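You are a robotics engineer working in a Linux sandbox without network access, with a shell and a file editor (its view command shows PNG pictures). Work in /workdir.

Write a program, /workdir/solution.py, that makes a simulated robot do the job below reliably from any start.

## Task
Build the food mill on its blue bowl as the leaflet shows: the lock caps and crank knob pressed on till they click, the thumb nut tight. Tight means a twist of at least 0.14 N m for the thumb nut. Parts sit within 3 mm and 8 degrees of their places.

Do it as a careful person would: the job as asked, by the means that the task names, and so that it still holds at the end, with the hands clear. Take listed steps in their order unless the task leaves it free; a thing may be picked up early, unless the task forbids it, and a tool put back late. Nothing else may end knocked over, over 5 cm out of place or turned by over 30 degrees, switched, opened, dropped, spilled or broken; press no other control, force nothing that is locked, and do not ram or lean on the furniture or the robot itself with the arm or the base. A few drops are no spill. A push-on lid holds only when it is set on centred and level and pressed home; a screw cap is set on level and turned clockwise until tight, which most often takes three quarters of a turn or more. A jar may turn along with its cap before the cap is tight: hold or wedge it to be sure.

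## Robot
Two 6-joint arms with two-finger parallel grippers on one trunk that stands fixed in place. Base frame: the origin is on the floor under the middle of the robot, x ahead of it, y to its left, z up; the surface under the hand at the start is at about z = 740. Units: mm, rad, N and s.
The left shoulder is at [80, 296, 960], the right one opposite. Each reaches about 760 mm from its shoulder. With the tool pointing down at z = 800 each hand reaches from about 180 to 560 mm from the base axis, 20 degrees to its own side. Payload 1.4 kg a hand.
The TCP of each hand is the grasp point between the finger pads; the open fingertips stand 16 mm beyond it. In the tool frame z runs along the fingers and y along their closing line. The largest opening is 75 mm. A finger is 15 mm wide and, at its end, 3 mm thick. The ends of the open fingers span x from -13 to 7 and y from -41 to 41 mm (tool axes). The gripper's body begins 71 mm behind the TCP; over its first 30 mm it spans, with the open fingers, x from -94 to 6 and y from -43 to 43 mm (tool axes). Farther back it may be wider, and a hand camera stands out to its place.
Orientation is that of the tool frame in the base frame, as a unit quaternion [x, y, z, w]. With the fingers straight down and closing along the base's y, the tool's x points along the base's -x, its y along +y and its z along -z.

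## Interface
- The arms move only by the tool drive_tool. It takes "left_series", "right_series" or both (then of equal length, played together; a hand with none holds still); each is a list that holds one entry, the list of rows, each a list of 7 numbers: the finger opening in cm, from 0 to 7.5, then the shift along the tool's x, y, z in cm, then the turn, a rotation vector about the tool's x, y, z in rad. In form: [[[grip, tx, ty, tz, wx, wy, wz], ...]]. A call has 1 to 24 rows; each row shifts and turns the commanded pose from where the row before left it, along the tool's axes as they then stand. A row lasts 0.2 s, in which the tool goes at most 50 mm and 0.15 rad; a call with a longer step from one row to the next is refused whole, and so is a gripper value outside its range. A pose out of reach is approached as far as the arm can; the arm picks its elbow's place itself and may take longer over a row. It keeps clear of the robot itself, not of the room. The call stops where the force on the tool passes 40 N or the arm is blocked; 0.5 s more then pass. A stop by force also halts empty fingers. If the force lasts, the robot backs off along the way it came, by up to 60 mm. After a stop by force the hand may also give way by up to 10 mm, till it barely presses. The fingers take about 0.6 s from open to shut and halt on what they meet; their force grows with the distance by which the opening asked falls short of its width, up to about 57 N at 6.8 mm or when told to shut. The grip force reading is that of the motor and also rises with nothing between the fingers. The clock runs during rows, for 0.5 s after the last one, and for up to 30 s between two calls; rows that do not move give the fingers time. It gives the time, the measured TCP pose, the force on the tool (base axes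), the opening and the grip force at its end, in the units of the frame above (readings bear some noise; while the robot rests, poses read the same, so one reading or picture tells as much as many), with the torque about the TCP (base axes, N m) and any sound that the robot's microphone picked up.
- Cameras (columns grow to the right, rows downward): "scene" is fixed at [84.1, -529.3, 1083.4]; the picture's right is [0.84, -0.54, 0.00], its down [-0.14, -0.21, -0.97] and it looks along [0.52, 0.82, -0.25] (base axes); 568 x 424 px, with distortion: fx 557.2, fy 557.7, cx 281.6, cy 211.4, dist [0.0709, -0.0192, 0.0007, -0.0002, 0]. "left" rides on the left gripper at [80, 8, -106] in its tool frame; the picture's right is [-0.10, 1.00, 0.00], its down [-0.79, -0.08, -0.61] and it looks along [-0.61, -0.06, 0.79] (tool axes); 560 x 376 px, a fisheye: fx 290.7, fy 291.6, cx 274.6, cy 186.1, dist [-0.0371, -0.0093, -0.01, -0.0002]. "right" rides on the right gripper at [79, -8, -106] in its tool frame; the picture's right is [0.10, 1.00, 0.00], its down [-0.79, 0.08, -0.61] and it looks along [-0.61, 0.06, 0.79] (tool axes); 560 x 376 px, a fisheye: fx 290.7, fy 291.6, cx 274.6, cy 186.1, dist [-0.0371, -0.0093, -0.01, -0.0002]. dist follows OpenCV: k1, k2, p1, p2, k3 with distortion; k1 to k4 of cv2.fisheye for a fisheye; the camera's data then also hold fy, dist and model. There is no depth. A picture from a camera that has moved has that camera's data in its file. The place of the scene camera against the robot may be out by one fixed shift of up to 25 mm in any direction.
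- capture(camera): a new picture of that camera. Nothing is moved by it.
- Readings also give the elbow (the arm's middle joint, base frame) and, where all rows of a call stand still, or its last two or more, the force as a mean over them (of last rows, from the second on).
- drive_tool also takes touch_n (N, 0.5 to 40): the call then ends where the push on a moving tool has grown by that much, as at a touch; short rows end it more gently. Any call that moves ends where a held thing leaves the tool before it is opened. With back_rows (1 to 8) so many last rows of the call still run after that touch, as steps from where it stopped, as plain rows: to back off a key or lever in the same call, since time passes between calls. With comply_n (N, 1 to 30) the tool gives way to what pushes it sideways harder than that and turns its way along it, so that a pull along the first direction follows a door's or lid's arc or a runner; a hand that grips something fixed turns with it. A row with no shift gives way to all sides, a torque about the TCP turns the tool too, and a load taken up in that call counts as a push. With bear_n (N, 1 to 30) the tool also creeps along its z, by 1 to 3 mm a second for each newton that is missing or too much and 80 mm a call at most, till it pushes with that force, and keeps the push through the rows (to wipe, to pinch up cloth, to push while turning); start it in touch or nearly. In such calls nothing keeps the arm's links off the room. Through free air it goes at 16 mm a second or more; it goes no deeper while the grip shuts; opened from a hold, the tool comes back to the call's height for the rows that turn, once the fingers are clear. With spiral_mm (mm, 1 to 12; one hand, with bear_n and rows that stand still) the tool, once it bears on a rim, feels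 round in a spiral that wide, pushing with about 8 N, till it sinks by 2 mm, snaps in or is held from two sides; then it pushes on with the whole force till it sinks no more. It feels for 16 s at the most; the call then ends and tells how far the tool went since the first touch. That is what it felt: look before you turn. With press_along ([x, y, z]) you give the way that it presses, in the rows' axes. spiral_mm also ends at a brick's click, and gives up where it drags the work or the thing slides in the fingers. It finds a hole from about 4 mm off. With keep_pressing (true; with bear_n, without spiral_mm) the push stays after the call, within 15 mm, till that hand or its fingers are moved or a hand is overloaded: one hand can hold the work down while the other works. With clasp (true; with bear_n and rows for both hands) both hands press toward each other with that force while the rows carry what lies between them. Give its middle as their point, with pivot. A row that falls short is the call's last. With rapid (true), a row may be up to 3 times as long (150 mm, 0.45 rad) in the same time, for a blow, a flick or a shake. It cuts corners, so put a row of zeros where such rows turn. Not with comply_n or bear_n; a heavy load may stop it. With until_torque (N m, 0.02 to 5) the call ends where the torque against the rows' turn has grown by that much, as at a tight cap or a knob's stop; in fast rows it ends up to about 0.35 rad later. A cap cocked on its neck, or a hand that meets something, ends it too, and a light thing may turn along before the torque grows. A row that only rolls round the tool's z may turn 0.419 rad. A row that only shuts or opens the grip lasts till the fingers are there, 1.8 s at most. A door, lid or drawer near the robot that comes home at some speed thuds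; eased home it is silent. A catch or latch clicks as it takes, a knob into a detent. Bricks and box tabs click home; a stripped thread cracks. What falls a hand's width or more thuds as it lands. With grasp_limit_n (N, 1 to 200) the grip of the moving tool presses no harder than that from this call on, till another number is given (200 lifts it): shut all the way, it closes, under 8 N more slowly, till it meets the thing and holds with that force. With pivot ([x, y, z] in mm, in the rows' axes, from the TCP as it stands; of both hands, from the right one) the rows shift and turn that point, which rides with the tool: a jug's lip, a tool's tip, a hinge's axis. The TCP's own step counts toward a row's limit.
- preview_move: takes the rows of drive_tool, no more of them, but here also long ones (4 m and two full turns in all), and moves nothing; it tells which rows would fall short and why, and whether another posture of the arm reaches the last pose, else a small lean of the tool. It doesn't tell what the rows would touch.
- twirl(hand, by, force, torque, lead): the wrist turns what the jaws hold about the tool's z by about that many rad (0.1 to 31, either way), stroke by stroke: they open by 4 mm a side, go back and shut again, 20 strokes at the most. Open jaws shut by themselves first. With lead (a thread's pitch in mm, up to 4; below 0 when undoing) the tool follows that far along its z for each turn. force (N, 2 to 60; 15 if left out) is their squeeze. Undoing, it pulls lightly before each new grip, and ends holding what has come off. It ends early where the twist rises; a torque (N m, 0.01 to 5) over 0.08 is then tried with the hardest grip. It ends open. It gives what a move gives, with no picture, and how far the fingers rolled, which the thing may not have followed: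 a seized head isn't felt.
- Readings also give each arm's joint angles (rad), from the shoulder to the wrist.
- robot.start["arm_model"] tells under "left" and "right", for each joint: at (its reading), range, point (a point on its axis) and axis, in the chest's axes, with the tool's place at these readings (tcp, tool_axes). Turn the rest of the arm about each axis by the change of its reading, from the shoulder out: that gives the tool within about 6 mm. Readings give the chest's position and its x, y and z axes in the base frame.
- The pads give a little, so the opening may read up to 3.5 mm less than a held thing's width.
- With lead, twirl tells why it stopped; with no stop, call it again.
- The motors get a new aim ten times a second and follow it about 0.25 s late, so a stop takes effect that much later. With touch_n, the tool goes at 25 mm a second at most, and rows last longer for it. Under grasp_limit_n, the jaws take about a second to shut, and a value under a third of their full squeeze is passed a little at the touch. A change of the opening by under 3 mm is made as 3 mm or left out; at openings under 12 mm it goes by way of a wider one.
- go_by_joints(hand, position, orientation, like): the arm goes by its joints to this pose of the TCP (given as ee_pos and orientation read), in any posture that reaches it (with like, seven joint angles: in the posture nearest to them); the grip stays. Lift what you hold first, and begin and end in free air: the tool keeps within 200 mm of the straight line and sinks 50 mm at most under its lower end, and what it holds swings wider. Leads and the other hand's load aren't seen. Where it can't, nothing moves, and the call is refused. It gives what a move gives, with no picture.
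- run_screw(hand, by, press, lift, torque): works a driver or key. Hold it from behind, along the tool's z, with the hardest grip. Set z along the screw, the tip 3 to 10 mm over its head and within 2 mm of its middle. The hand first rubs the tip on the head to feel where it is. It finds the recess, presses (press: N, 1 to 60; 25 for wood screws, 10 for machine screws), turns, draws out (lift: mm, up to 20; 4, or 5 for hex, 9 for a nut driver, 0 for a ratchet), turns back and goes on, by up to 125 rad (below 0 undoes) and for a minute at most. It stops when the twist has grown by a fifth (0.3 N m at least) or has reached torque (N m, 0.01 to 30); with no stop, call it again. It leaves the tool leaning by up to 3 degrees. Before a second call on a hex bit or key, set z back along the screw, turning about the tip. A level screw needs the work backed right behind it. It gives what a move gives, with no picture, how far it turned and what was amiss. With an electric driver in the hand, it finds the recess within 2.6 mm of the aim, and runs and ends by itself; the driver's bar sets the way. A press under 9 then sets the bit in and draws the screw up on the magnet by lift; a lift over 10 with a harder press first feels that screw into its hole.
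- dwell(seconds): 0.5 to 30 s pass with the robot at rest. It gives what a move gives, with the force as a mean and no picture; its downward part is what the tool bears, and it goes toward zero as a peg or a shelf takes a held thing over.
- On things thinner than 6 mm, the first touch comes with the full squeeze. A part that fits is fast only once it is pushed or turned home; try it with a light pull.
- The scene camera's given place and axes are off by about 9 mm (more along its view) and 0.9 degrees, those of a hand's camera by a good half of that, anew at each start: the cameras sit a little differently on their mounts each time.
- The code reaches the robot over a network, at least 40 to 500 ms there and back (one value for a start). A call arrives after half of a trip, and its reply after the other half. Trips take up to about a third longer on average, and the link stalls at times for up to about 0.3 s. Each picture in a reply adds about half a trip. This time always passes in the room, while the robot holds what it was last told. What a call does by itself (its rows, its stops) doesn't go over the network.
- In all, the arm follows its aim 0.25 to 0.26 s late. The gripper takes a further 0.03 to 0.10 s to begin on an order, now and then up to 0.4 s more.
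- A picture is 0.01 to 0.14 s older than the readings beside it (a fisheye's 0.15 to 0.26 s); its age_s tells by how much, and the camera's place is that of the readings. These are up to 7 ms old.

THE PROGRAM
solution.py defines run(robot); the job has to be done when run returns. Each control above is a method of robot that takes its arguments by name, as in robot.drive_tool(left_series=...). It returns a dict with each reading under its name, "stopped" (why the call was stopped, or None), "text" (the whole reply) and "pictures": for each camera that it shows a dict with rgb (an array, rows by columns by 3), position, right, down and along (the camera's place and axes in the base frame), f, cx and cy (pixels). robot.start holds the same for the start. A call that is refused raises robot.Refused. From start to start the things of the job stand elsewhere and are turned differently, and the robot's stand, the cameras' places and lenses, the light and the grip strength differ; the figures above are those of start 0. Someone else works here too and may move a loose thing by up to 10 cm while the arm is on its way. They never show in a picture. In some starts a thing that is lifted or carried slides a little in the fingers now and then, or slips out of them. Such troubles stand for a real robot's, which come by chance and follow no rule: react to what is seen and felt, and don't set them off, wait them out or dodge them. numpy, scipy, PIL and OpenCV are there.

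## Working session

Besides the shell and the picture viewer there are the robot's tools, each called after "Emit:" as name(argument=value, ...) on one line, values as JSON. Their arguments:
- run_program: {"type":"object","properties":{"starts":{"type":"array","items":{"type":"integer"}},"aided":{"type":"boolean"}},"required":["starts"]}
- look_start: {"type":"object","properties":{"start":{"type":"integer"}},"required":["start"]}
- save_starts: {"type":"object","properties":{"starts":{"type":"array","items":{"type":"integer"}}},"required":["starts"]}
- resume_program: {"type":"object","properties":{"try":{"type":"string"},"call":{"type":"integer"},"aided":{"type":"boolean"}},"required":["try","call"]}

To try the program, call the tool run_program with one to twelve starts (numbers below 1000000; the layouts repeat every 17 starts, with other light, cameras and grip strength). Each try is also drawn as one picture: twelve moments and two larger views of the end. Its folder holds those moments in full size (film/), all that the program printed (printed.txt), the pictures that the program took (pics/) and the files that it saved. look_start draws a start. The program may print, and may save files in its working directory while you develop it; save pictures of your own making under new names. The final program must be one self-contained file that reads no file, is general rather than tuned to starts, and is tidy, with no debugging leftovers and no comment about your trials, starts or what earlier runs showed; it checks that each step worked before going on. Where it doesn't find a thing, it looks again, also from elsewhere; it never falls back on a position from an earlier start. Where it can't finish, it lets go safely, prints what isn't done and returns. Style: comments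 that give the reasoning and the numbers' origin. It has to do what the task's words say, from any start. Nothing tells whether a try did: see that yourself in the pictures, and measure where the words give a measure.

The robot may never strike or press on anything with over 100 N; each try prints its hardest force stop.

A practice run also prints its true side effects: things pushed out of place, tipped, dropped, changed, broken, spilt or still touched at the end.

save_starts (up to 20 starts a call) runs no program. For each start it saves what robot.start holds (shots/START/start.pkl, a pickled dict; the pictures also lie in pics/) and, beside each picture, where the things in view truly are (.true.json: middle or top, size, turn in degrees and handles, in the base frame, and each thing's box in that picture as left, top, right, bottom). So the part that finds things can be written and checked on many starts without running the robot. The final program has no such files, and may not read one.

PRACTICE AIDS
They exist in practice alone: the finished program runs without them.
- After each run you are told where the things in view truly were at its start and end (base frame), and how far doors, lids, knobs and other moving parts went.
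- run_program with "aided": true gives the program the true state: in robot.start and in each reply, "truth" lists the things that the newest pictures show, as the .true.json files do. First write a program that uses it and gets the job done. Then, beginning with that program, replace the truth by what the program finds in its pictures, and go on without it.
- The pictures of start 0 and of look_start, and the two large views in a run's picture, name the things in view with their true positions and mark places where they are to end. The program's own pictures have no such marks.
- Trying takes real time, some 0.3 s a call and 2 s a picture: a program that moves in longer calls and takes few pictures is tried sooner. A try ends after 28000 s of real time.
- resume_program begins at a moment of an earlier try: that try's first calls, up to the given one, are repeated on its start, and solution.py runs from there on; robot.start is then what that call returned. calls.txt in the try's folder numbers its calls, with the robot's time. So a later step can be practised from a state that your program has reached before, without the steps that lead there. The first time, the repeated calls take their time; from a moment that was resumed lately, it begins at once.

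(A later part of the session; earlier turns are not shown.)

```bash
cd /workdir && cp -r src src_d057 && ./mk.sh full && cat dev/full.py dev/debug.py dev/debug2.py && cat src/a_math.py src/b_solids.py src/c_parts.py
```

```text
def run(robot):
    global ATTEMPTS
    ATTEMPTS=4
    b=start(robot)
    try: b.build()
    except Exception as e:
        import traceback; traceback.print_exc(file=LOG); print('FAILED',repr(e))
    finally: mark(b,'end'); finish()
import pickle, time
np.set_printoptions(precision=2, suppress=True, linewidth=200)
TRUE={'mill bowl':'bowl','mill hopper':'hopper','sieve disc':'disc','mill rotor':'rotor','rotor spring':'spring','spring collar':'collar','mill bridge':'bridge','lock cap':'cap','mill crank':'crank','thumb nut':'nut','crank knob':'knob'}
def true_pose(t):
    T=frame(rot_z(t['yaw']*DEG),[t['centre'][0],t['centre'][1],TABLE]); n=TRUE[t['name']]
    if n=='crank': T=T@shift(-22)
    if n=='knob': T=T@frame(rot_z(math.pi))@frame(rot_y(math.pi/2),[-15.75,0,11])
    return T
class Recorder:
    def __init__(s,robot): s.robot=robot; s.start=robot.start; s.log=[]; s.previews=[]; s.Refused=robot.Refused; s.truth={}; s.count=0; s.note(robot.start)
    def note(s,r):
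        s.newest=r.get('truth',getattr(s,'newest',[]))
        for t in r.get('truth',[]): s.truth[(t['name'],tuple(t['centre']))]=t
    def __getattr__(s,name):
        def f(**kw):
            r=getattr(s.robot,name)(**kw); s.count+=1
            if name=='preview_move':
                s.previews.append(r['text'])
                return r
            slim={k:v for k,v in r.items() if k!='pictures'}
            if name=='capture':
                with open('pictures.tmp','ab') as h: pickle.dump(r['pictures'],h)
            s.log.append((name,kw,slim)); s.note(r); return r
        return f
    def save(s): pickle.dump(dict(start=s.start,log=s.log,previews=s.previews),open('log.pkl','wb'))
def overlay(view,fits,k=2):
    im=cv2.resize(np.uint8(255*(view.rgb[:,:,::-1]/255)**0.75),None,fx=k,fy=k,interpolation=cv2.INTER_CUBIC)
    for th,f in fits.items():
        if len(f.X)==0: continue
        uv=view.pixel(apply(f.pose,f.X)); col=(0,255,0) if getattr(f,'good',True) else (0,0,255)
        for p in uv: cv2.circle(im,tuple(np.int32(((p+.5)*k-.5)*8)),6,col,-1,cv2.LINE_AA,3)
        cv2.putText(im,'%.2f'%f.match,tuple(np.int32(uv.min(0)*k)),0,.4,(255,0,0))
    return im
def sheet(ims,n,fn='v/a.png'):
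    ims=list(ims)
    while len(ims)%n: ims.append(ims[0]*0)
    cv2.imwrite(fn,np.vstack([np.hstack(ims[i:i+n]) for i in range(0,len(ims),n)]))
def init_truth(cell,truths,noise=0):
    free=list(cell.parts)
    for t in truths:
        if t['name'] not in TRUE: continue
        p=next((p for p in free if p.name==TRUE[t['name']]),None)
        if p is None: continue
        free.remove(p); T=true_pose(t)
        cell.belief.put(p,None,T,np.full(6,1e-3)); cell.belief.loosen(p,spreads((2,2,.15),(.1,.1,2)),shift(*T[:3,3]))
def replay(run):
    """cell with a fake robot, and the run's views"""
    L=pickle.load(open(f'/workdir/runs/{run}/log.pkl','rb'))
    class R: start=L['start']
    cell=Cell(R); V=[]; T={}
    for t in L['start'].get('truth',[]): T[(t['name'],tuple(t['centre']))]=t
    for i,(n,k,r) in enumerate(L['log']):
        for t in r.get('truth',[]): T[(t['name'],tuple(t['centre']))]=t
        if n=='capture':
            R.capture=lambda **kw:r; v=getattr(cell,k['camera']).photograph(); v.truth=r.get('truth'); v.index=i; V.append(v)
        else:
            for h in cell.hands: h.take_in(r)
    return cell,V,list(T.values())
import os,sys,types
def film(cell):
    """keeps an overlay of every look"""
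    if hasattr(Cell,'_m'): return
    Cell._m=Cell.measure; os.makedirs('ov',exist_ok=True)
    def measure(self,view,things):
        fits=Cell._m(self,view,things); n=len(self.robot.log)
        cv2.imwrite('ov/%04d_%s.jpg'%(n,view.hand.side),overlay(view,fits),[1,92]); return fits
    Cell.measure=measure
def tell(cell,*names):
    for p in cell.parts:
        if p.name in names:
            c=apply(p.pose,p.shape.middle); ts=[t for t in cell.robot.newest if TRUE.get(t['name'])==p.name]
            t=min(ts,key=lambda t:norm(t['centre']-c)) if ts else None
            print('   [%d]'%len(cell.robot.log),p.name,'est',c,'yaw %.1f tilt %.1f foot %.1f'%(yaw_of(p.pose)/DEG,tilt_of(p.pose)/DEG,p.pose[2,3]),'| true',t and (t['centre'],t['yaw'],t['tilt'],t['foot_top_z']))
def dump_cell(cell):
    ix=lambda n: None if n is None else cell.belief.nodes.index(n)
    d=dict(P=cell.belief.P,start=cell.robot.start0,n=cell.robot.base+cell.robot.count,nodes=[],clutter=[(c.spread,c.height,T) for c,T in cell.clutter],wall=cell.wall)
    for n in cell.belief.nodes:
        if isinstance(n,Hand): d['nodes'].append(dict(errors=n.errors,slack_at=n.slack_at,aim=n.aim,grip=n.grip,load=ix(n.load),state=(n.state.read,n.state.q,n.state.opening)))
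        else: d['nodes'].append(dict(local=n.local,parent=ix(n.parent),known=n.known))
    return d
def checkpoint(cell,name):
    d=dump_cell(cell); pickle.dump(d,open('ck_%s.pkl'%name,'wb')); print('CHECKPOINT',name,'call',d['n'])
def begin(robot,ck=None):
    rec=Recorder(robot); rec.start0=robot.start; rec.base=0
    if ck:
        d=pickle.load(open(ck,'rb')); rec.start=rec.start0=d['start']; rec.base=d['n']
    cell=Cell(rec); film(cell)
    if ck:
        cell.belief.P=d['P']; N=cell.belief.nodes; cell.wall=d['wall']; cell.clutter=[(Shape(rod(r,0,h)),T) for r,h,T in d['clutter']]
        for n,e in zip(N,d['nodes']):
            for k,v in e.items():
                if k in('load','parent'): v=None if v is None else N[v]
                if k=='state': v=Reading(*v)
                setattr(n,k,v)
    return cell
def aided_survey(cell):
    Porter(cell).park(cell.right)
    for hand,sg in zip(cell.hands,(1,-1)):
        for x,y,g in ((380,330,75),(560,330,35),(520,100,75),(360,100,35)) if sg>0 else ((380,-150,75),(580,-120,35),(520,60,75),(380,60,35)):
            cell.go_see(hand,np.array([x,y,TABLE]),300,(12 if x>450 else -5)*DEG,g)
            cell.views=getattr(cell,'views',[])+[hand.photograph()]
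        Porter(cell).park(hand)
    init_truth(cell,list(cell.robot.truth.values()))
    for v in cell.views:
        cell.measure_fingers(v); eye=v.hand.camera.pose_at(v.states)
        th=[p for p in cell.parts if p.known and angle_between(p.pose[:3,3]-eye[:3,3],eye[:3,2])<50*DEG and norm(p.pose[:3,3]-eye[:3,3])<420]
        th.sort(key=lambda p:-p.shape.radius/norm(p.pose[:3,3]-eye[:3,3])); cell.measure(v,th)
    for t in cell.robot.truth.values():
        if t['name'] not in TRUE and 'leaflet' not in t['name']: cell.clutter.append((Shape(rod(max(t['size'][:2])/2,0,t['size'][2])),shift(*t['centre'][:2],TABLE)))
    cell.wall=max(p.pose[1,3]+p.shape.spread for p in cell.parts)+45

def extra(r):
    import re
    return [l for l in r['text'].split('\n') if not re.match(r'(left_|right_|chest|clock|left joints|right joints|stops so far)',l)] or ''
def lower(P,hand,goal,heights,wait=2,**kw):
    part=hand.load
    for h in heights:
        T=P.tool_for(hand,raised(goal(),h))
        r=hand.drive(hand.keeping_lag(hand.straight(T,4)),wait,**kw)
        print('  lower',h,'at',apply(inv(goal()),part.pose[:3,3]),'F',hand.force,'lag',hand.chain.pose(hand.aim)[:3,3]-hand.state.read[:3,3],extra(r))
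    return apply(inv(goal()),part.pose[:3,3])[2]
def spiral(hand,goal,force=8,mm=4):
    r=hand.drive([],2,bear_n=force,spiral_mm=mm,press_along=(hand.pose[:3,:3].T@-UP).tolist())
    print('  spiral at',apply(inv(goal()),hand.load.pose[:3,3]),'F',hand.force,r['clock'],extra(r))
    return apply(inv(goal()),hand.load.pose[:3,3])[2]
def watch(cell,point,things,dist=200,pitch=62):
    cell.go_see(cell.right,point,dist,pitch*DEG,75); cell.look(cell.right,things)
import functools, inspect
class Stop(Exception): pass
def nm(x):
    if isinstance(x,Thing): return x.name
    if isinstance(x,Hand): return x.side[0]
    if isinstance(x,(float,np.floating)): return '%.2f'%x
    if isinstance(x,(int,str,bool,np.bool_)) or x is None: return str(x)
    if isinstance(x,(list,tuple)) and len(x)<10: return '['+','.join(nm(y) for y in x)+']'
    return '.'
def say(*a): print('[%d]'%len(REC.log),*a,file=LOG); LOG.flush()
def hook(cls,name,after=None,before=None):
    f=getattr(cls,name)
    @functools.wraps(f)
    def g(self,*a,**k):
        if before: before(self,*a,**k)
        r=f(self,*a,**k)
        if after: after(self,r,*a,**k)
        return r
    setattr(cls,name,g)
def truth_of(name,near=None):
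    ts=[t for t in REC.newest if TRUE.get(t['name'])==name]
    return None if not ts else ts[0] if near is None else min(ts,key=lambda t:norm(t['centre']-near))
def tr(p):
    t=truth_of(p.name,p.middle)
    return '%s est %s y%.0f t%.1f z%.1f'%(p.name,p.middle.round(1),yaw_of(p.pose)/DEG,tilt_of(p.pose)/DEG,p.pose[2,3])+(' true %s y%.0f t%d z%.0f'%(np.int32(t['centre']),t['yaw'],t['tilt'],t['foot_top_z'][0]) if t else '')
def dump(b):
    c=b.cell; N=c.belief.nodes; ix=lambda n:None if n is None else N.index(n)
    d=dict(P=c.belief.P,start=REC.start0,n=REC.base+REC.count,nodes=[],clutter=[vars(x) for x,_ in c.clutter],cell={k:v for k,v in vars(c).items() if isinstance(v,(int,float,np.floating))},
           tints={h.side:t for h,t in b.finder.table_tints.items()},done=[ix(p) for p in b.done],shaken=b.shaken)
    for n in N:
        e={k:v for k,v in vars(n).items() if k not in('belief','chain','cell','cache','camera','shape','hold')}
        for k in('load','parent'):
            if k in e: e[k]=ix(e[k])
        if 'state' in e: e['state']=(n.state.read,n.state.q,n.state.opening)
        d['nodes'].append(e)
    return d
def mark(b,name):
    d=dump(b); pickle.dump(d,open('ck_%s.pkl'%name,'wb')); say('CHECKPOINT',name,'call',d['n'],'cpu %.0f'%time.process_time(),'peak %d MB'%(__import__('resource').getrusage(0).ru_maxrss/1e3),'clock',[r.get('clock') for n,k,r in REC.log if 'clock' in r][-1:])
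def restore(b,d):
    c=b.cell; N=c.belief.nodes; c.belief.P=d['P']; vars(c).update(d['cell']); c.clutter=[]
    for v in d['clutter']:
        x=Clutter.__new__(Clutter); vars(x).update(v); c.clutter.append((x,np.eye(4)))
    b.finder.table_tints={getattr(c,s):t for s,t in d['tints'].items()}; b.done=[N[i] for i in d['done']]; b.done+=[p for p in c.parts[:1] if p not in b.done]; b.shaken=d.get('shaken',False)
    for n,e in zip(N,d['nodes']):
        for k,v in e.items():
            if k in('load','parent'): v=None if v is None else N[v]
            if k=='state': v=Reading(*v)
            setattr(n,k,v)
    for p in b.done[1:]:
        if p.seat is None: p.seat=p.local.copy()
    c.clicked=False
def instrument():
    os.makedirs('ov',exist_ok=True)
    def looked(s,v,hand,things=()):
        cv2.imwrite('ov/%04d_%s.jpg'%(len(REC.log),hand.side),overlay(v,v.fits),[1,90])
        say('  look',hand.side[0],' '.join('%s:%.2f%s'%(p.name[:3],f.match,'' if f.good else '!') for p,f in v.fits.items()))
    hook(Cell,'look',looked)
    def called(s,r,control,**k):
        if control=='preview_move': return
        e=[l for l in (extra(r) or []) if l and not l.startswith(('picture','left:','right:','left camera','right camera'))] if control!='capture' else []
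        if e: say('  !!',str(e)[:400])
    hook(Cell,'call',called)
    hook(Finder,'survey',lambda s,r:say('survey front %.0f wall %.0f missing'%(s.cell.front,s.cell.wall),[p.name for p in s.cell.parts if not p.known]))
    hook(Finder,'search',None,lambda s,p,*a,**k:say('SEARCH',p.name))
    hook(Finder,'find',lambda s,r,p,*a,**k:s.cell.clutter and say(' find',r,tr(p)))
    hook(Porter,'pick',lambda s,r,h,p,hold,*a:say(' picked',h.side,'open',h.state.opening,'slid',(twist_of(hold.tool@p.local)/spreads(1,1)).round(1)),
         lambda s,h,p,hold,*a:say(' pick',h.side,'pitch %.0f'%(np.arccos(min(1,-hold.at(p.pose)[2,2]))/DEG),tr(p)))
    hook(Porter,'hover',lambda s,r,h,pose,w:say('  hover miss',(h.load.pose[:3,3]-pose[:3,3]).round(1),'F',h.force))
    hook(Cell,'admit_surprise',lambda s,r,h,t,mm:say('  SURPRISE',h.side[0],t.name))
    hook(Builder,'look_twice',lambda s,r,p:(lambda c:say('  seen at',(p.pose[:3,3]-c.pose[:3,3]).round(1) if p.name not in('cap','knob') else (inv(c.pose)@p.pose)[:3,3].round(1),'tilt %.1f'%(tilt_of(p.pose)/DEG),'play %.2f'%(s.hand.errors[24]/DEG)))(s.carrier(p)))
    hook(Porter,'lower',lambda s,r,h,pose:say(' lower',h.load.name,'-> %.1f'%r,'at',(h.load.pose[:3,3]-pose[:3,3]).round(1),'F',h.force))
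    hook(Builder,'press',lambda s,r,*a:say(' pressed',s.cell.clicked,[x[2].get('left_mean force') for x in REC.log[-4:]]))
    hook(Builder,'check_seat',lambda s,r,p:say(' left',tr(p),'|',tr(s.cell.part('hopper'))))
    hook(Porter,'feel',lambda s,r,h,pose:say(' feel',h.load.name,'-> %.1f'%r,'at',(h.load.pose[:3,3]-pose[:3,3]).round(1),'F',h.force))
    def crankinfo(s,r):
        y=lambda n:(truth_of(n) or {}).get('yaw',np.nan); c=s.cell
        say(' crank askew %.1f (true %.0f)'%(r/DEG,wrap(y('crank')-y('rotor'),60)),'crank %.0f/%.0f rotor %.0f/%.0f'%(yaw_of(c.part('crank').pose)/DEG,y('crank'),yaw_of(c.part('rotor').pose)/DEG,y('rotor')),'sd %.1f'%(math.sqrt(c.belief.spread(c.part('rotor'),c.part('crank'))[5,5])/DEG),'nut-rot %.0f'%wrap(y('nut')-y('rotor'),360))
    hook(Builder,'find_crank',crankinfo)
    hook(Builder,'find_mill',lambda s,r:say(' mill',tr(s.cell.part('hopper' if len(s.done)>1 else 'bowl'))))
    hook(Builder,'press_top',None,lambda s,p:say(' PRESS TOP'))
    hook(Cell,'take',None,lambda s,h,share,path,*a:share<0.8 and say(' tight way',h.side,'%.2f'%share))
    hook(Screwing,'tighten',None,lambda s,lo,hi,f:(say(' friction %.3f pitch %.0f'%(f,math.acos(-s.hold[2,2])/DEG)),mark(s.builder,'tighten')))
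    hook(Screwing,'widest',lambda s,r,side:say('  widest %.0f'%(r/DEG)))
    Setback.__init__=lambda s,t:(Exception.__init__(s,t),say('SETBACK',t) if not 'turn is out' in t else 0)[0]
    hook(Builder,'withdraw',None,lambda s,h,blind:say('WITHDRAW',h.side,nm(h.load),blind))
    hook(Builder,'mount',None,lambda s,p:(say('==',p.name),mark(s,'%d_%d'%(s.cell.parts.index(p),len(REC.log)))))
    hook(Screwing,'run',None,lambda s:mark(s.builder,'screw'))
    hook(Screwing,'stroke',lambda s,r,to,push,*a:say('  stroke',push,np.array(r),'F',REC.log[-4][2]['left_wrist_force']))
    def nutinfo(s,r):
        y=lambda n:(truth_of(n) or {}).get('yaw',np.nan)
        say('  nut over rotor %.1f'%s.nut.local[2,3],'true z',(truth_of('nut') or {}).get('foot_top_z'),'nut-rot %.0f rot %.0f crank %.0f (%.0f) bowl %.0f'%(wrap(y('nut')-y('rotor'),360),y('rotor'),y('crank'),wrap(y('crank')-y('rotor'),60),y('bowl')),tr(s.cell.part('hopper')))
    hook(Screwing,'measure',nutinfo)
def start(robot,ck=None):
    global REC,LOG
    REC=Recorder(robot); REC.start0=robot.start; REC.base=0; LOG=open('trace.txt','w')
    if ck:
        d=pickle.load(open(ck,'rb')); REC.start=REC.start0=d['start']; REC.base=d['n']
    instrument(); b=Builder(REC)
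    if ck: restore(b,d)
    return b
def finish():
    if os.path.exists('pictures.tmp'):
        with open('pictures.tmp','rb') as h:
            for n,k,r in REC.log:
                if n=='capture': r['pictures']=pickle.load(h)
        os.remove('pictures.tmp')
    REC.save()
import itertools
< truncated lines 244-377 >
...------------------------------------------------------------------------------------------

def sample_line(a, b, gap):
    """Evenly spaced points on a segment, with their tangents."""
    a, b = np.asarray(a, float), np.asarray(b, float)
    n = max(1, int(round(norm(b - a) / gap)))
    return a + ((np.arange(n) + 0.5) / n)[:, None] * (b - a), np.tile(unit(b - a), (n, 1))


def sample_circle(x, y, z, r, gap):
    n = int(np.clip(2 * math.pi * r / gap, 12, 96))
    a = np.arange(n) * 2 * math.pi / n
    return (np.column_stack([x + r * np.cos(a), y + r * np.sin(a), np.full(n, z)]),
            np.column_stack([-np.sin(a), np.cos(a), np.zeros(n)]))


class Lathe:
    """A closed (radius, height) profile turned about a vertical axis."""

    def __init__(self, profile, at=(0, 0), soft=()):
        self.corners = np.array(profile, float)
        self.at = np.array([at[0], at[1], 0.0])
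        self.soft = soft            # corners that show no edge
        a, b = self.corners, np.roll(self.corners, -1, 0)
        off_axis = a[:, 0] + b[:, 0] > 0
        self.a, self.b = a[off_axis], b[off_axis]

    def hull_points(self):
        return np.vstack([sample_circle(*self.at[:2], z, r, 1e3)[0] for r, z in self.corners])

    def edges(self, eye, gap):
        found = [sample_circle(*self.at[:2], z, r, gap) for i, (r, z) in enumerate(self.corners)
                 if r > 0 and i not in self.soft]
        e = eye - self.at
        bearing, away = math.atan2(e[1], e[0]), max(math.hypot(e[0], e[1]), 1e-6)
        for (r0, z0), (r1, z1) in zip(self.a, self.b):
            if z1 - z0 < 1.5:
                continue
            # An outer wall's outline runs where the line of sight grazes its cone.
            cosine = (r0 + (e[2] - z0) * (r1 - r0) / (z1 - z0)) / away
            if abs(cosine) < 1:
                for a in (bearing + math.acos(cosine), bearing - math.acos(cosine)):
                    ray = np.array([math.cos(a), math.sin(a), 0])
                    found.append(sample_line(self.at + r0 * ray + z0 * UP, self.at + r1 * ray + z1 * UP, gap))
        return found

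    def blocks(self, origin, direction, length):
        ox, oy, oz = (origin - self.at).T[:, :, None]
        dx, dy, dz = direction.T[:, :, None]
        (r0, z0), (r1, z1) = self.a.T, self.b.T
        flat, far = z0 == z1, length[:, None]
        near = 0.4                  # so that a point isn't hidden by its own surface
        with np.errstate(all='ignore'):
            t = (z0[flat] - oz) / dz
            r = np.hypot(ox + t * dx, oy + t * dy)
            hit = ((t > near) & (t < far) & ((r - r0[flat]) * (r - r1[flat]) < 0)).any(1)
            r0, z0, r1, z1 = r0[~flat], z0[~flat], r1[~flat], z1[~flat]
            slope = (r1 - r0) / (z1 - z0)
            m, n = r0 + slope * (oz - z0), slope * dz
            a, b, c = dx * dx + dy * dy - n * n, ox * dx + oy * dy - m * n, ox * ox + oy * oy - m * m
            # A ray that only grazes (chord under 0.8 mm) belongs to the outline.
            root = np.sqrt(np.where(b * b - a * c > (near * a) ** 2, b * b - a * c, np.nan))
            for t in ((root - b) / a, (-root - b) / a):
                z = oz + t * dz
                hit |= ((t > near) & (t < far) & ((z - z0) * (z - z1) < 0)).any(1)
        return hit

    def distance(self, X):
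        X = X - self.at
        p = np.column_stack([np.hypot(X[:, 0], X[:, 1]), X[:, 2]])[:, None]
        side, to = self.b - self.a, p - self.a
        t = np.clip((to * side).sum(2) / (side * side).sum(1), 0, 1)
        d = norm(to - t[..., None] * side).min(1)
        with np.errstate(all='ignore'):
            level = to[..., 1] / side[:, 1]
            crossings = (((self.a[:, 1] > p[..., 1]) != (self.b[:, 1] > p[..., 1]))
                         & (level * side[:, 0] > to[..., 0])).sum(1)
        return np.where(crossings % 2 == 1, -d, d)


class Hull:
    """The convex hull of some points; its visible edges are given as segments and circles."""

    def __init__(self, points, lines=(), circles=(), grow=0.0):
        self.points, self.lines, self.circles = np.array(points, float), lines, circles
        planes = ConvexHull(self.points).equations
        planes = planes[np.unique(planes.round(5), axis=0, return_index=True)[1]]
        self.normals, self.offsets = planes[:, :3], grow - planes[:, 3]

    def hull_points(self):
        return self.points

    def edges(self, eye, gap):
        return ([sample_line(a, b, gap) for a, b in self.lines]
                + [sample_circle(*circle, gap) for circle in self.circles])

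    def blocks(self, origin, direction, length):
        rate = direction @ self.normals.T
        rate[np.abs(rate) < 1e-9] = 1e-9
        t = (self.offsets + 1e-6 - origin @ self.normals.T) / rate
        enters = np.maximum(np.where(rate < 0, t, -np.inf).max(1), 0)
        return np.minimum(np.where(rate > 0, t, np.inf).min(1), length) > enters + 0.4

    def distance(self, X):
        """Exact in front of a face, too small (so on the safe side) off a corner."""
        return (X @ self.normals.T - self.offsets).max(1)


def prism(outline, z0, z1, holes=(), seams=()):
    """A convex outline drawn up from z0 to z1. Seams are sides that merge into another solid."""
    lines = []
    for i, a in enumerate(outline):
        b = outline[(i + 1) % len(outline)]
        if i not in seams:
            lines += [((*a, z0), (*b, z0)), ((*a, z1), (*b, z1))]
            if (i - 1) % len(outline) not in seams:
                lines.append(((*a, z0), (*a, z1)))
    return Hull([(*a, z) for a in outline for z in (z0, z1)], lines, [(x, 0, z1, r) for x, r in holes])


def bar(x0, x1, half, z0, z1, holes=(), seams=()):
    """A box along x; its sides 1 and 3 are the ends at x1 and x0."""
    return prism([(x0, -half), (x1, -half), (x1, half), (x0, half)], z0, z1, holes, seams)


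def rod(r, z0, z1, at=(0, 0), soft=()):
    return Lathe([(0, z0), (r, z0), (r, z1), (0, z1)], at, soft)


def tube(bore, r, z0, z1):
    return Lathe([(bore, z0), (r, z0), (r, z1), (bore, z1)])


class Shape:
    """A union of solids."""

    def __init__(self, *solids):
        self.solids = solids
        self.points = np.vstack([s.hull_points() for s in solids])
        self.cloud = np.vstack([self.points] + [X for s in solids for X, _ in s.edges(UP, 20.0)])
        low, high = self.points.min(0), self.points.max(0)
        self.middle, self.height = (low + high) / 2, high[2]
        self.radius = norm(self.points - self.middle).max()
        self.spread = norm(self.points[:, :2] - self.middle[:2]).max()

    def edges(self, eye, gap):
        found = [e for s in self.solids for e in s.edges(eye, gap)]
        return np.vstack([e[0] for e in found]), np.vstack([e[1] for e in found])

    def hides(self, X, eye):
        """Which of the points X the shape hides from the eye (all in the shape's frame)."""
        length = norm(eye - X)
        direction = (eye - X) / length[:, None]
        along = np.clip(((self.middle - X) * direction).sum(1), 0, length)
        near = np.flatnonzero(norm(X + along[:, None] * direction - self.middle) < self.radius + 2)
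        hidden = np.zeros(len(X), bool)
        for solid in self.solids:
            if len(near):
                hit = solid.blocks(X[near], direction[near], length[near])
                hidden[near[hit]] = True
                near = near[~hit]
        return hidden

    def clearance(self, X, enough):
        """Least distance of the points X from the shape, up to 'enough'."""
        X = X[norm(X - self.middle) < self.radius + enough]
        return min([enough] + [s.distance(X).min() for s in self.solids]) if len(X) else enough


# ----------------------------------------------------------------------------------------------
# Models of the parts and of the gripper, measured from close pictures. A part's origin is the
# middle of its foot as it stands in the finished mill, with z up along its bore.
# ----------------------------------------------------------------------------------------------

POST_X, PIN_X = 73.0, 48.0          # the hopper's posts and the crank's pin, from the mill's axis


def ear(side):
    """One of the hopper's two ears, with its post."""
    outline = [(side * 62, -13), (side * 85, -13), (side * 85, 13), (side * 62, 13)]
    return prism(outline, 64.3, 70, seams=(3,)), rod(4, 70, 92.2, (side * POST_X, 0), soft=(1,))


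def blade(start, pieces=5):
    """One of the rotor's two blades, as flat pieces: it curls up by 16 mm over 143 degrees."""
    def corner(i, r, under=0):
        a = start + (143 * i / pieces - 2) * DEG
        return r * math.cos(a), r * math.sin(a), 0.2 + 16.2 * (i / pieces) ** 2.3 - under

    return [Hull([corner(k, r, under) for k in (i, i + 1) for r in (9, 36.5) for under in (0, 0.2)],
                 [(corner(i, 36.5), corner(i + 1, 36.5))]
                 + [(corner(k, 11), corner(k, 36.5)) for k in (i, i + 1) if k in (0, pieces)])
            for i in range(pieces)]


SHAPES = {
    'bowl': Shape(Lathe([(0, 0), (48, 0), (62.8, 33.3), (62.8, 62), (57.6, 62), (57.6, 33.7), (45, 9), (0, 9)])),
    'hopper': Shape(Lathe([(32, 0), (42, 0), (42, 18), (53.5, 18), (53.5, 11), (56, 11), (56, 18), (64, 18), (64, 21),
                           (43.5, 21), (62.5, 69.1), (59, 69.1), (38.7, 12), (38.7, 3), (32, 3)], soft=(2, 3, 4, 6, 9)),
                    *ear(1), *ear(-1)),
    'disc': Shape(Lathe([(0, 0), (38, 0), (38, 2.4), (5.9, 2.4), (5.9, 28.5), (0, 28.5)], soft=(3,))),
    'rotor': Shape(Lathe([(0, 0), (10.5, 0), (10.5, 34), (5.5, 34), (5.5, 78), (4.5, 78), (4.5, 87.5), (2.9, 87.5),
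                          (2.9, 99), (0, 99)], soft=(1, 3, 5, 7)), *blade(0), *blade(math.pi)),
    'spring': Shape(Lathe([(6, 0), (7.6, 0), (7.6, 19.8), (6, 19.8)], soft=(0, 3))),
    'collar': Shape(tube(6.5, 10.9, 0, 10)),
    'bridge': Shape(bar(-84.3, 84.3, 11, 0, 10.1, holes=[(0, 6.2), (POST_X, 4.5), (-POST_X, 4.5)])),
    'cap': Shape(rod(8.25, 0, 16.4)),
    'crank': Shape(tube(4.8, 10.9, 0, 10), bar(9, PIN_X - 5, 6.9, 0, 6.2, seams=(1, 3)),
                   rod(8.9, 0, 6.3, (PIN_X, 0)), rod(4, 6.3, 26, (PIN_X, 0), soft=(1,))),
    'nut': Shape(Lathe([(0, 0), (7.4, 0), (7.4, 13.3), (13.4, 13.3), (13.4, 21.6), (0, 21.6)])),
    'knob': Shape(Lathe([(5.2, 0), (11, 0), (11, 31.3), (0, 31.3), (0, 21), (5.2, 21)], soft=(5,))),
}


# The ways a part may rest, as tilt and roll in degrees: first as it is laid out, then as it may
# land when dropped. The rotor lies on its blades' rim and its tip; the other large parts stay upright.
UPRIGHT, ON_SIDE = (0, 0), (90, 0)
RESTS = {'spring': [UPRIGHT, ON_SIDE], 'collar': [UPRIGHT, ON_SIDE], 'cap': [UPRIGHT, ON_SIDE],
         'knob': [ON_SIDE, UPRIGHT], 'nut': [UPRIGHT, (65, 0), ON_SIDE, (180, 0)],
         'bridge': [UPRIGHT, (90, 90)], 'crank': [UPRIGHT, (90, 87.6), (90, -87.6)], 'rotor': [UPRIGHT, (109, 150)]}


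def resting(name, tilt=0.0, roll=0.0):
    """Pose of a part that touches z = 0 with its middle over the origin: rolled about its axis,
    then tilted toward +x."""
    R = rot_y(tilt) @ rot_z(roll)
    T = frame(R, -R @ SHAPES[name].middle)
    return raised(T, -apply(T, SHAPES[name].points)[:, 2].min())


def rests(name):
    return [resting(name, tilt * DEG, roll * DEG) for tilt, roll in RESTS.get(name, [UPRIGHT])]


def attitude(pose):
    return tilt_of(pose), math.atan2(pose[2, 1], -pose[2, 0])


def fallen(pose):
    return tilt_of(pose) > 40 * DEG


def slanted(pose):
    """Neither upright nor upside down."""
    return abs(pose[2, 2]) < 0.975


def landed(name, pose, tilt=None):
    """The pose on the table under this one, with the given tilt or else the next one it can fall to."""
    now, roll = attitude(pose)
    if tilt is None:
        tilt = max(t for t, _ in RESTS.get(name, []) + [UPRIGHT, (180, 0)] if t < now / DEG + 10) * DEG
    heading = yaw_of(pose @ frame(rot_z(-roll) @ rot_y(-now)))
    return frame(rot_z(heading), (*apply(pose, SHAPES[name].middle)[:2], TABLE)) @ resting(name, tilt, roll)


# A finger in the tool's frame, from its inner face outward. Sections: (z, back x, thickness).
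FINGER_FRONT = 6.5
FINGER_SECTIONS = [(16, -5.7, 2.65), (-10.3, -30, 7.1), (-40, -62, 19.3), (-56, -94, 26)]


def finger_shape(side):
    corners = [[(x, side * y, z) for x in (FINGER_FRONT, back) for y in (0, thick)]
               for z, back, thick in FINGER_SECTIONS]
    # Grown by 1 mm, so that no edge is looked for right beside the finger's own.
    return Shape(*(Hull(a + b, grow=1.0) for a, b in zip(corners, corners[1:])))


def finger_cloud(side):
    """Points along a finger's four long edges, 3 mm apart near its tip."""
    z = -np.concatenate([np.arange(-16, 10, 3), np.arange(10, 57, 5.75)])
    depth, back, thick = np.array(FINGER_SECTIONS).T
    back, thick = np.interp(-z, -depth, back), np.interp(-z, -depth, thick)
    return np.vstack([np.column_stack([back + (FINGER_FRONT - back) * k, side * y, z])
                      for k in (0, 0.5, 1) for y in (0 * z, thick)])


FINGERS = {side: finger_shape(side) for side in (1, -1)}
FINGER_CLOUDS = {side: finger_cloud(side) for side in (1, -1)}
PALM = Shape(Hull(list(itertools.product((-94, 7), (-50, 50), (-56, -100))), grow=1.0))
PALM_CLOUD = np.array([(x, y, -58) for x in np.linspace(-94, 7, 9) for y in np.linspace(-45, 45, 9)])
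# Balls (centres, radius) about the camera with its rod, and about the motor and the wrist.
HAND_BALLS = [(np.array([(80, -10, -106), (80, 10, -106), (90, 0, -120), (45, 0, -115)]), 24.0),
              (np.array([(-43, 0, -105), (-43, 0, -140), (-43, 0, -175)]), 45.0)]
BODY = Shape(Hull(list(itertools.product((6, 114), (-34, 34), (-82, -144)))),
             Hull(list(itertools.product((-90, 4), (-46, 46), (-100, -220)))))


def gripper_shapes(T, opening):
    return [(FINGERS[s], T @ shift(y=s * opening / 2)) for s in (1, -1)] + [(PALM, T)]


def gripper_cloud(opening):
    return np.vstack([FINGER_CLOUDS[s] + (0, s * opening / 2, 0) for s in (1, -1)] + [PALM_CLOUD])


class FingerOutline:
    """The open fingers' outline as their own camera sees it: the outer edge, the tip, and the
    inner face's back edge."""

    middle, radius = np.array([0.0, 0.0, -10.0]), 45.0

    def __init__(self, opening):
        self.half = opening / 2

    def edges(self, eye, gap):
        outer = [(FINGER_FRONT, 2.95, 14), (FINGER_FRONT, 7.1, -10.3), (FINGER_FRONT, 22.2, -47)]
        inner = [(-8.6, 0, 13), (-13.4, 0, 8), (-19.7, 0, 0), (-25.8, 0, -10), (-32.2, 0, -20)]
        tip = [(FINGER_FRONT, 0.8, 16), (FINGER_FRONT, 2.0, 16)]
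        found = []
        for line, step in ((outer, 2.0), (inner, 2.0), (tip, 0.4)):
            for side in (1, -1):
                X = (np.array(line) + (0, self.half, 0)) * (1, side, 1)
                found += [sample_line(a, b, step) for a, b in zip(X, X[1:])]
        return np.vstack([e[0] for e in found]), np.vstack([e[1] for e in found])

    def hides(self, X, eye):
        return np.zeros(len(X), bool)
```

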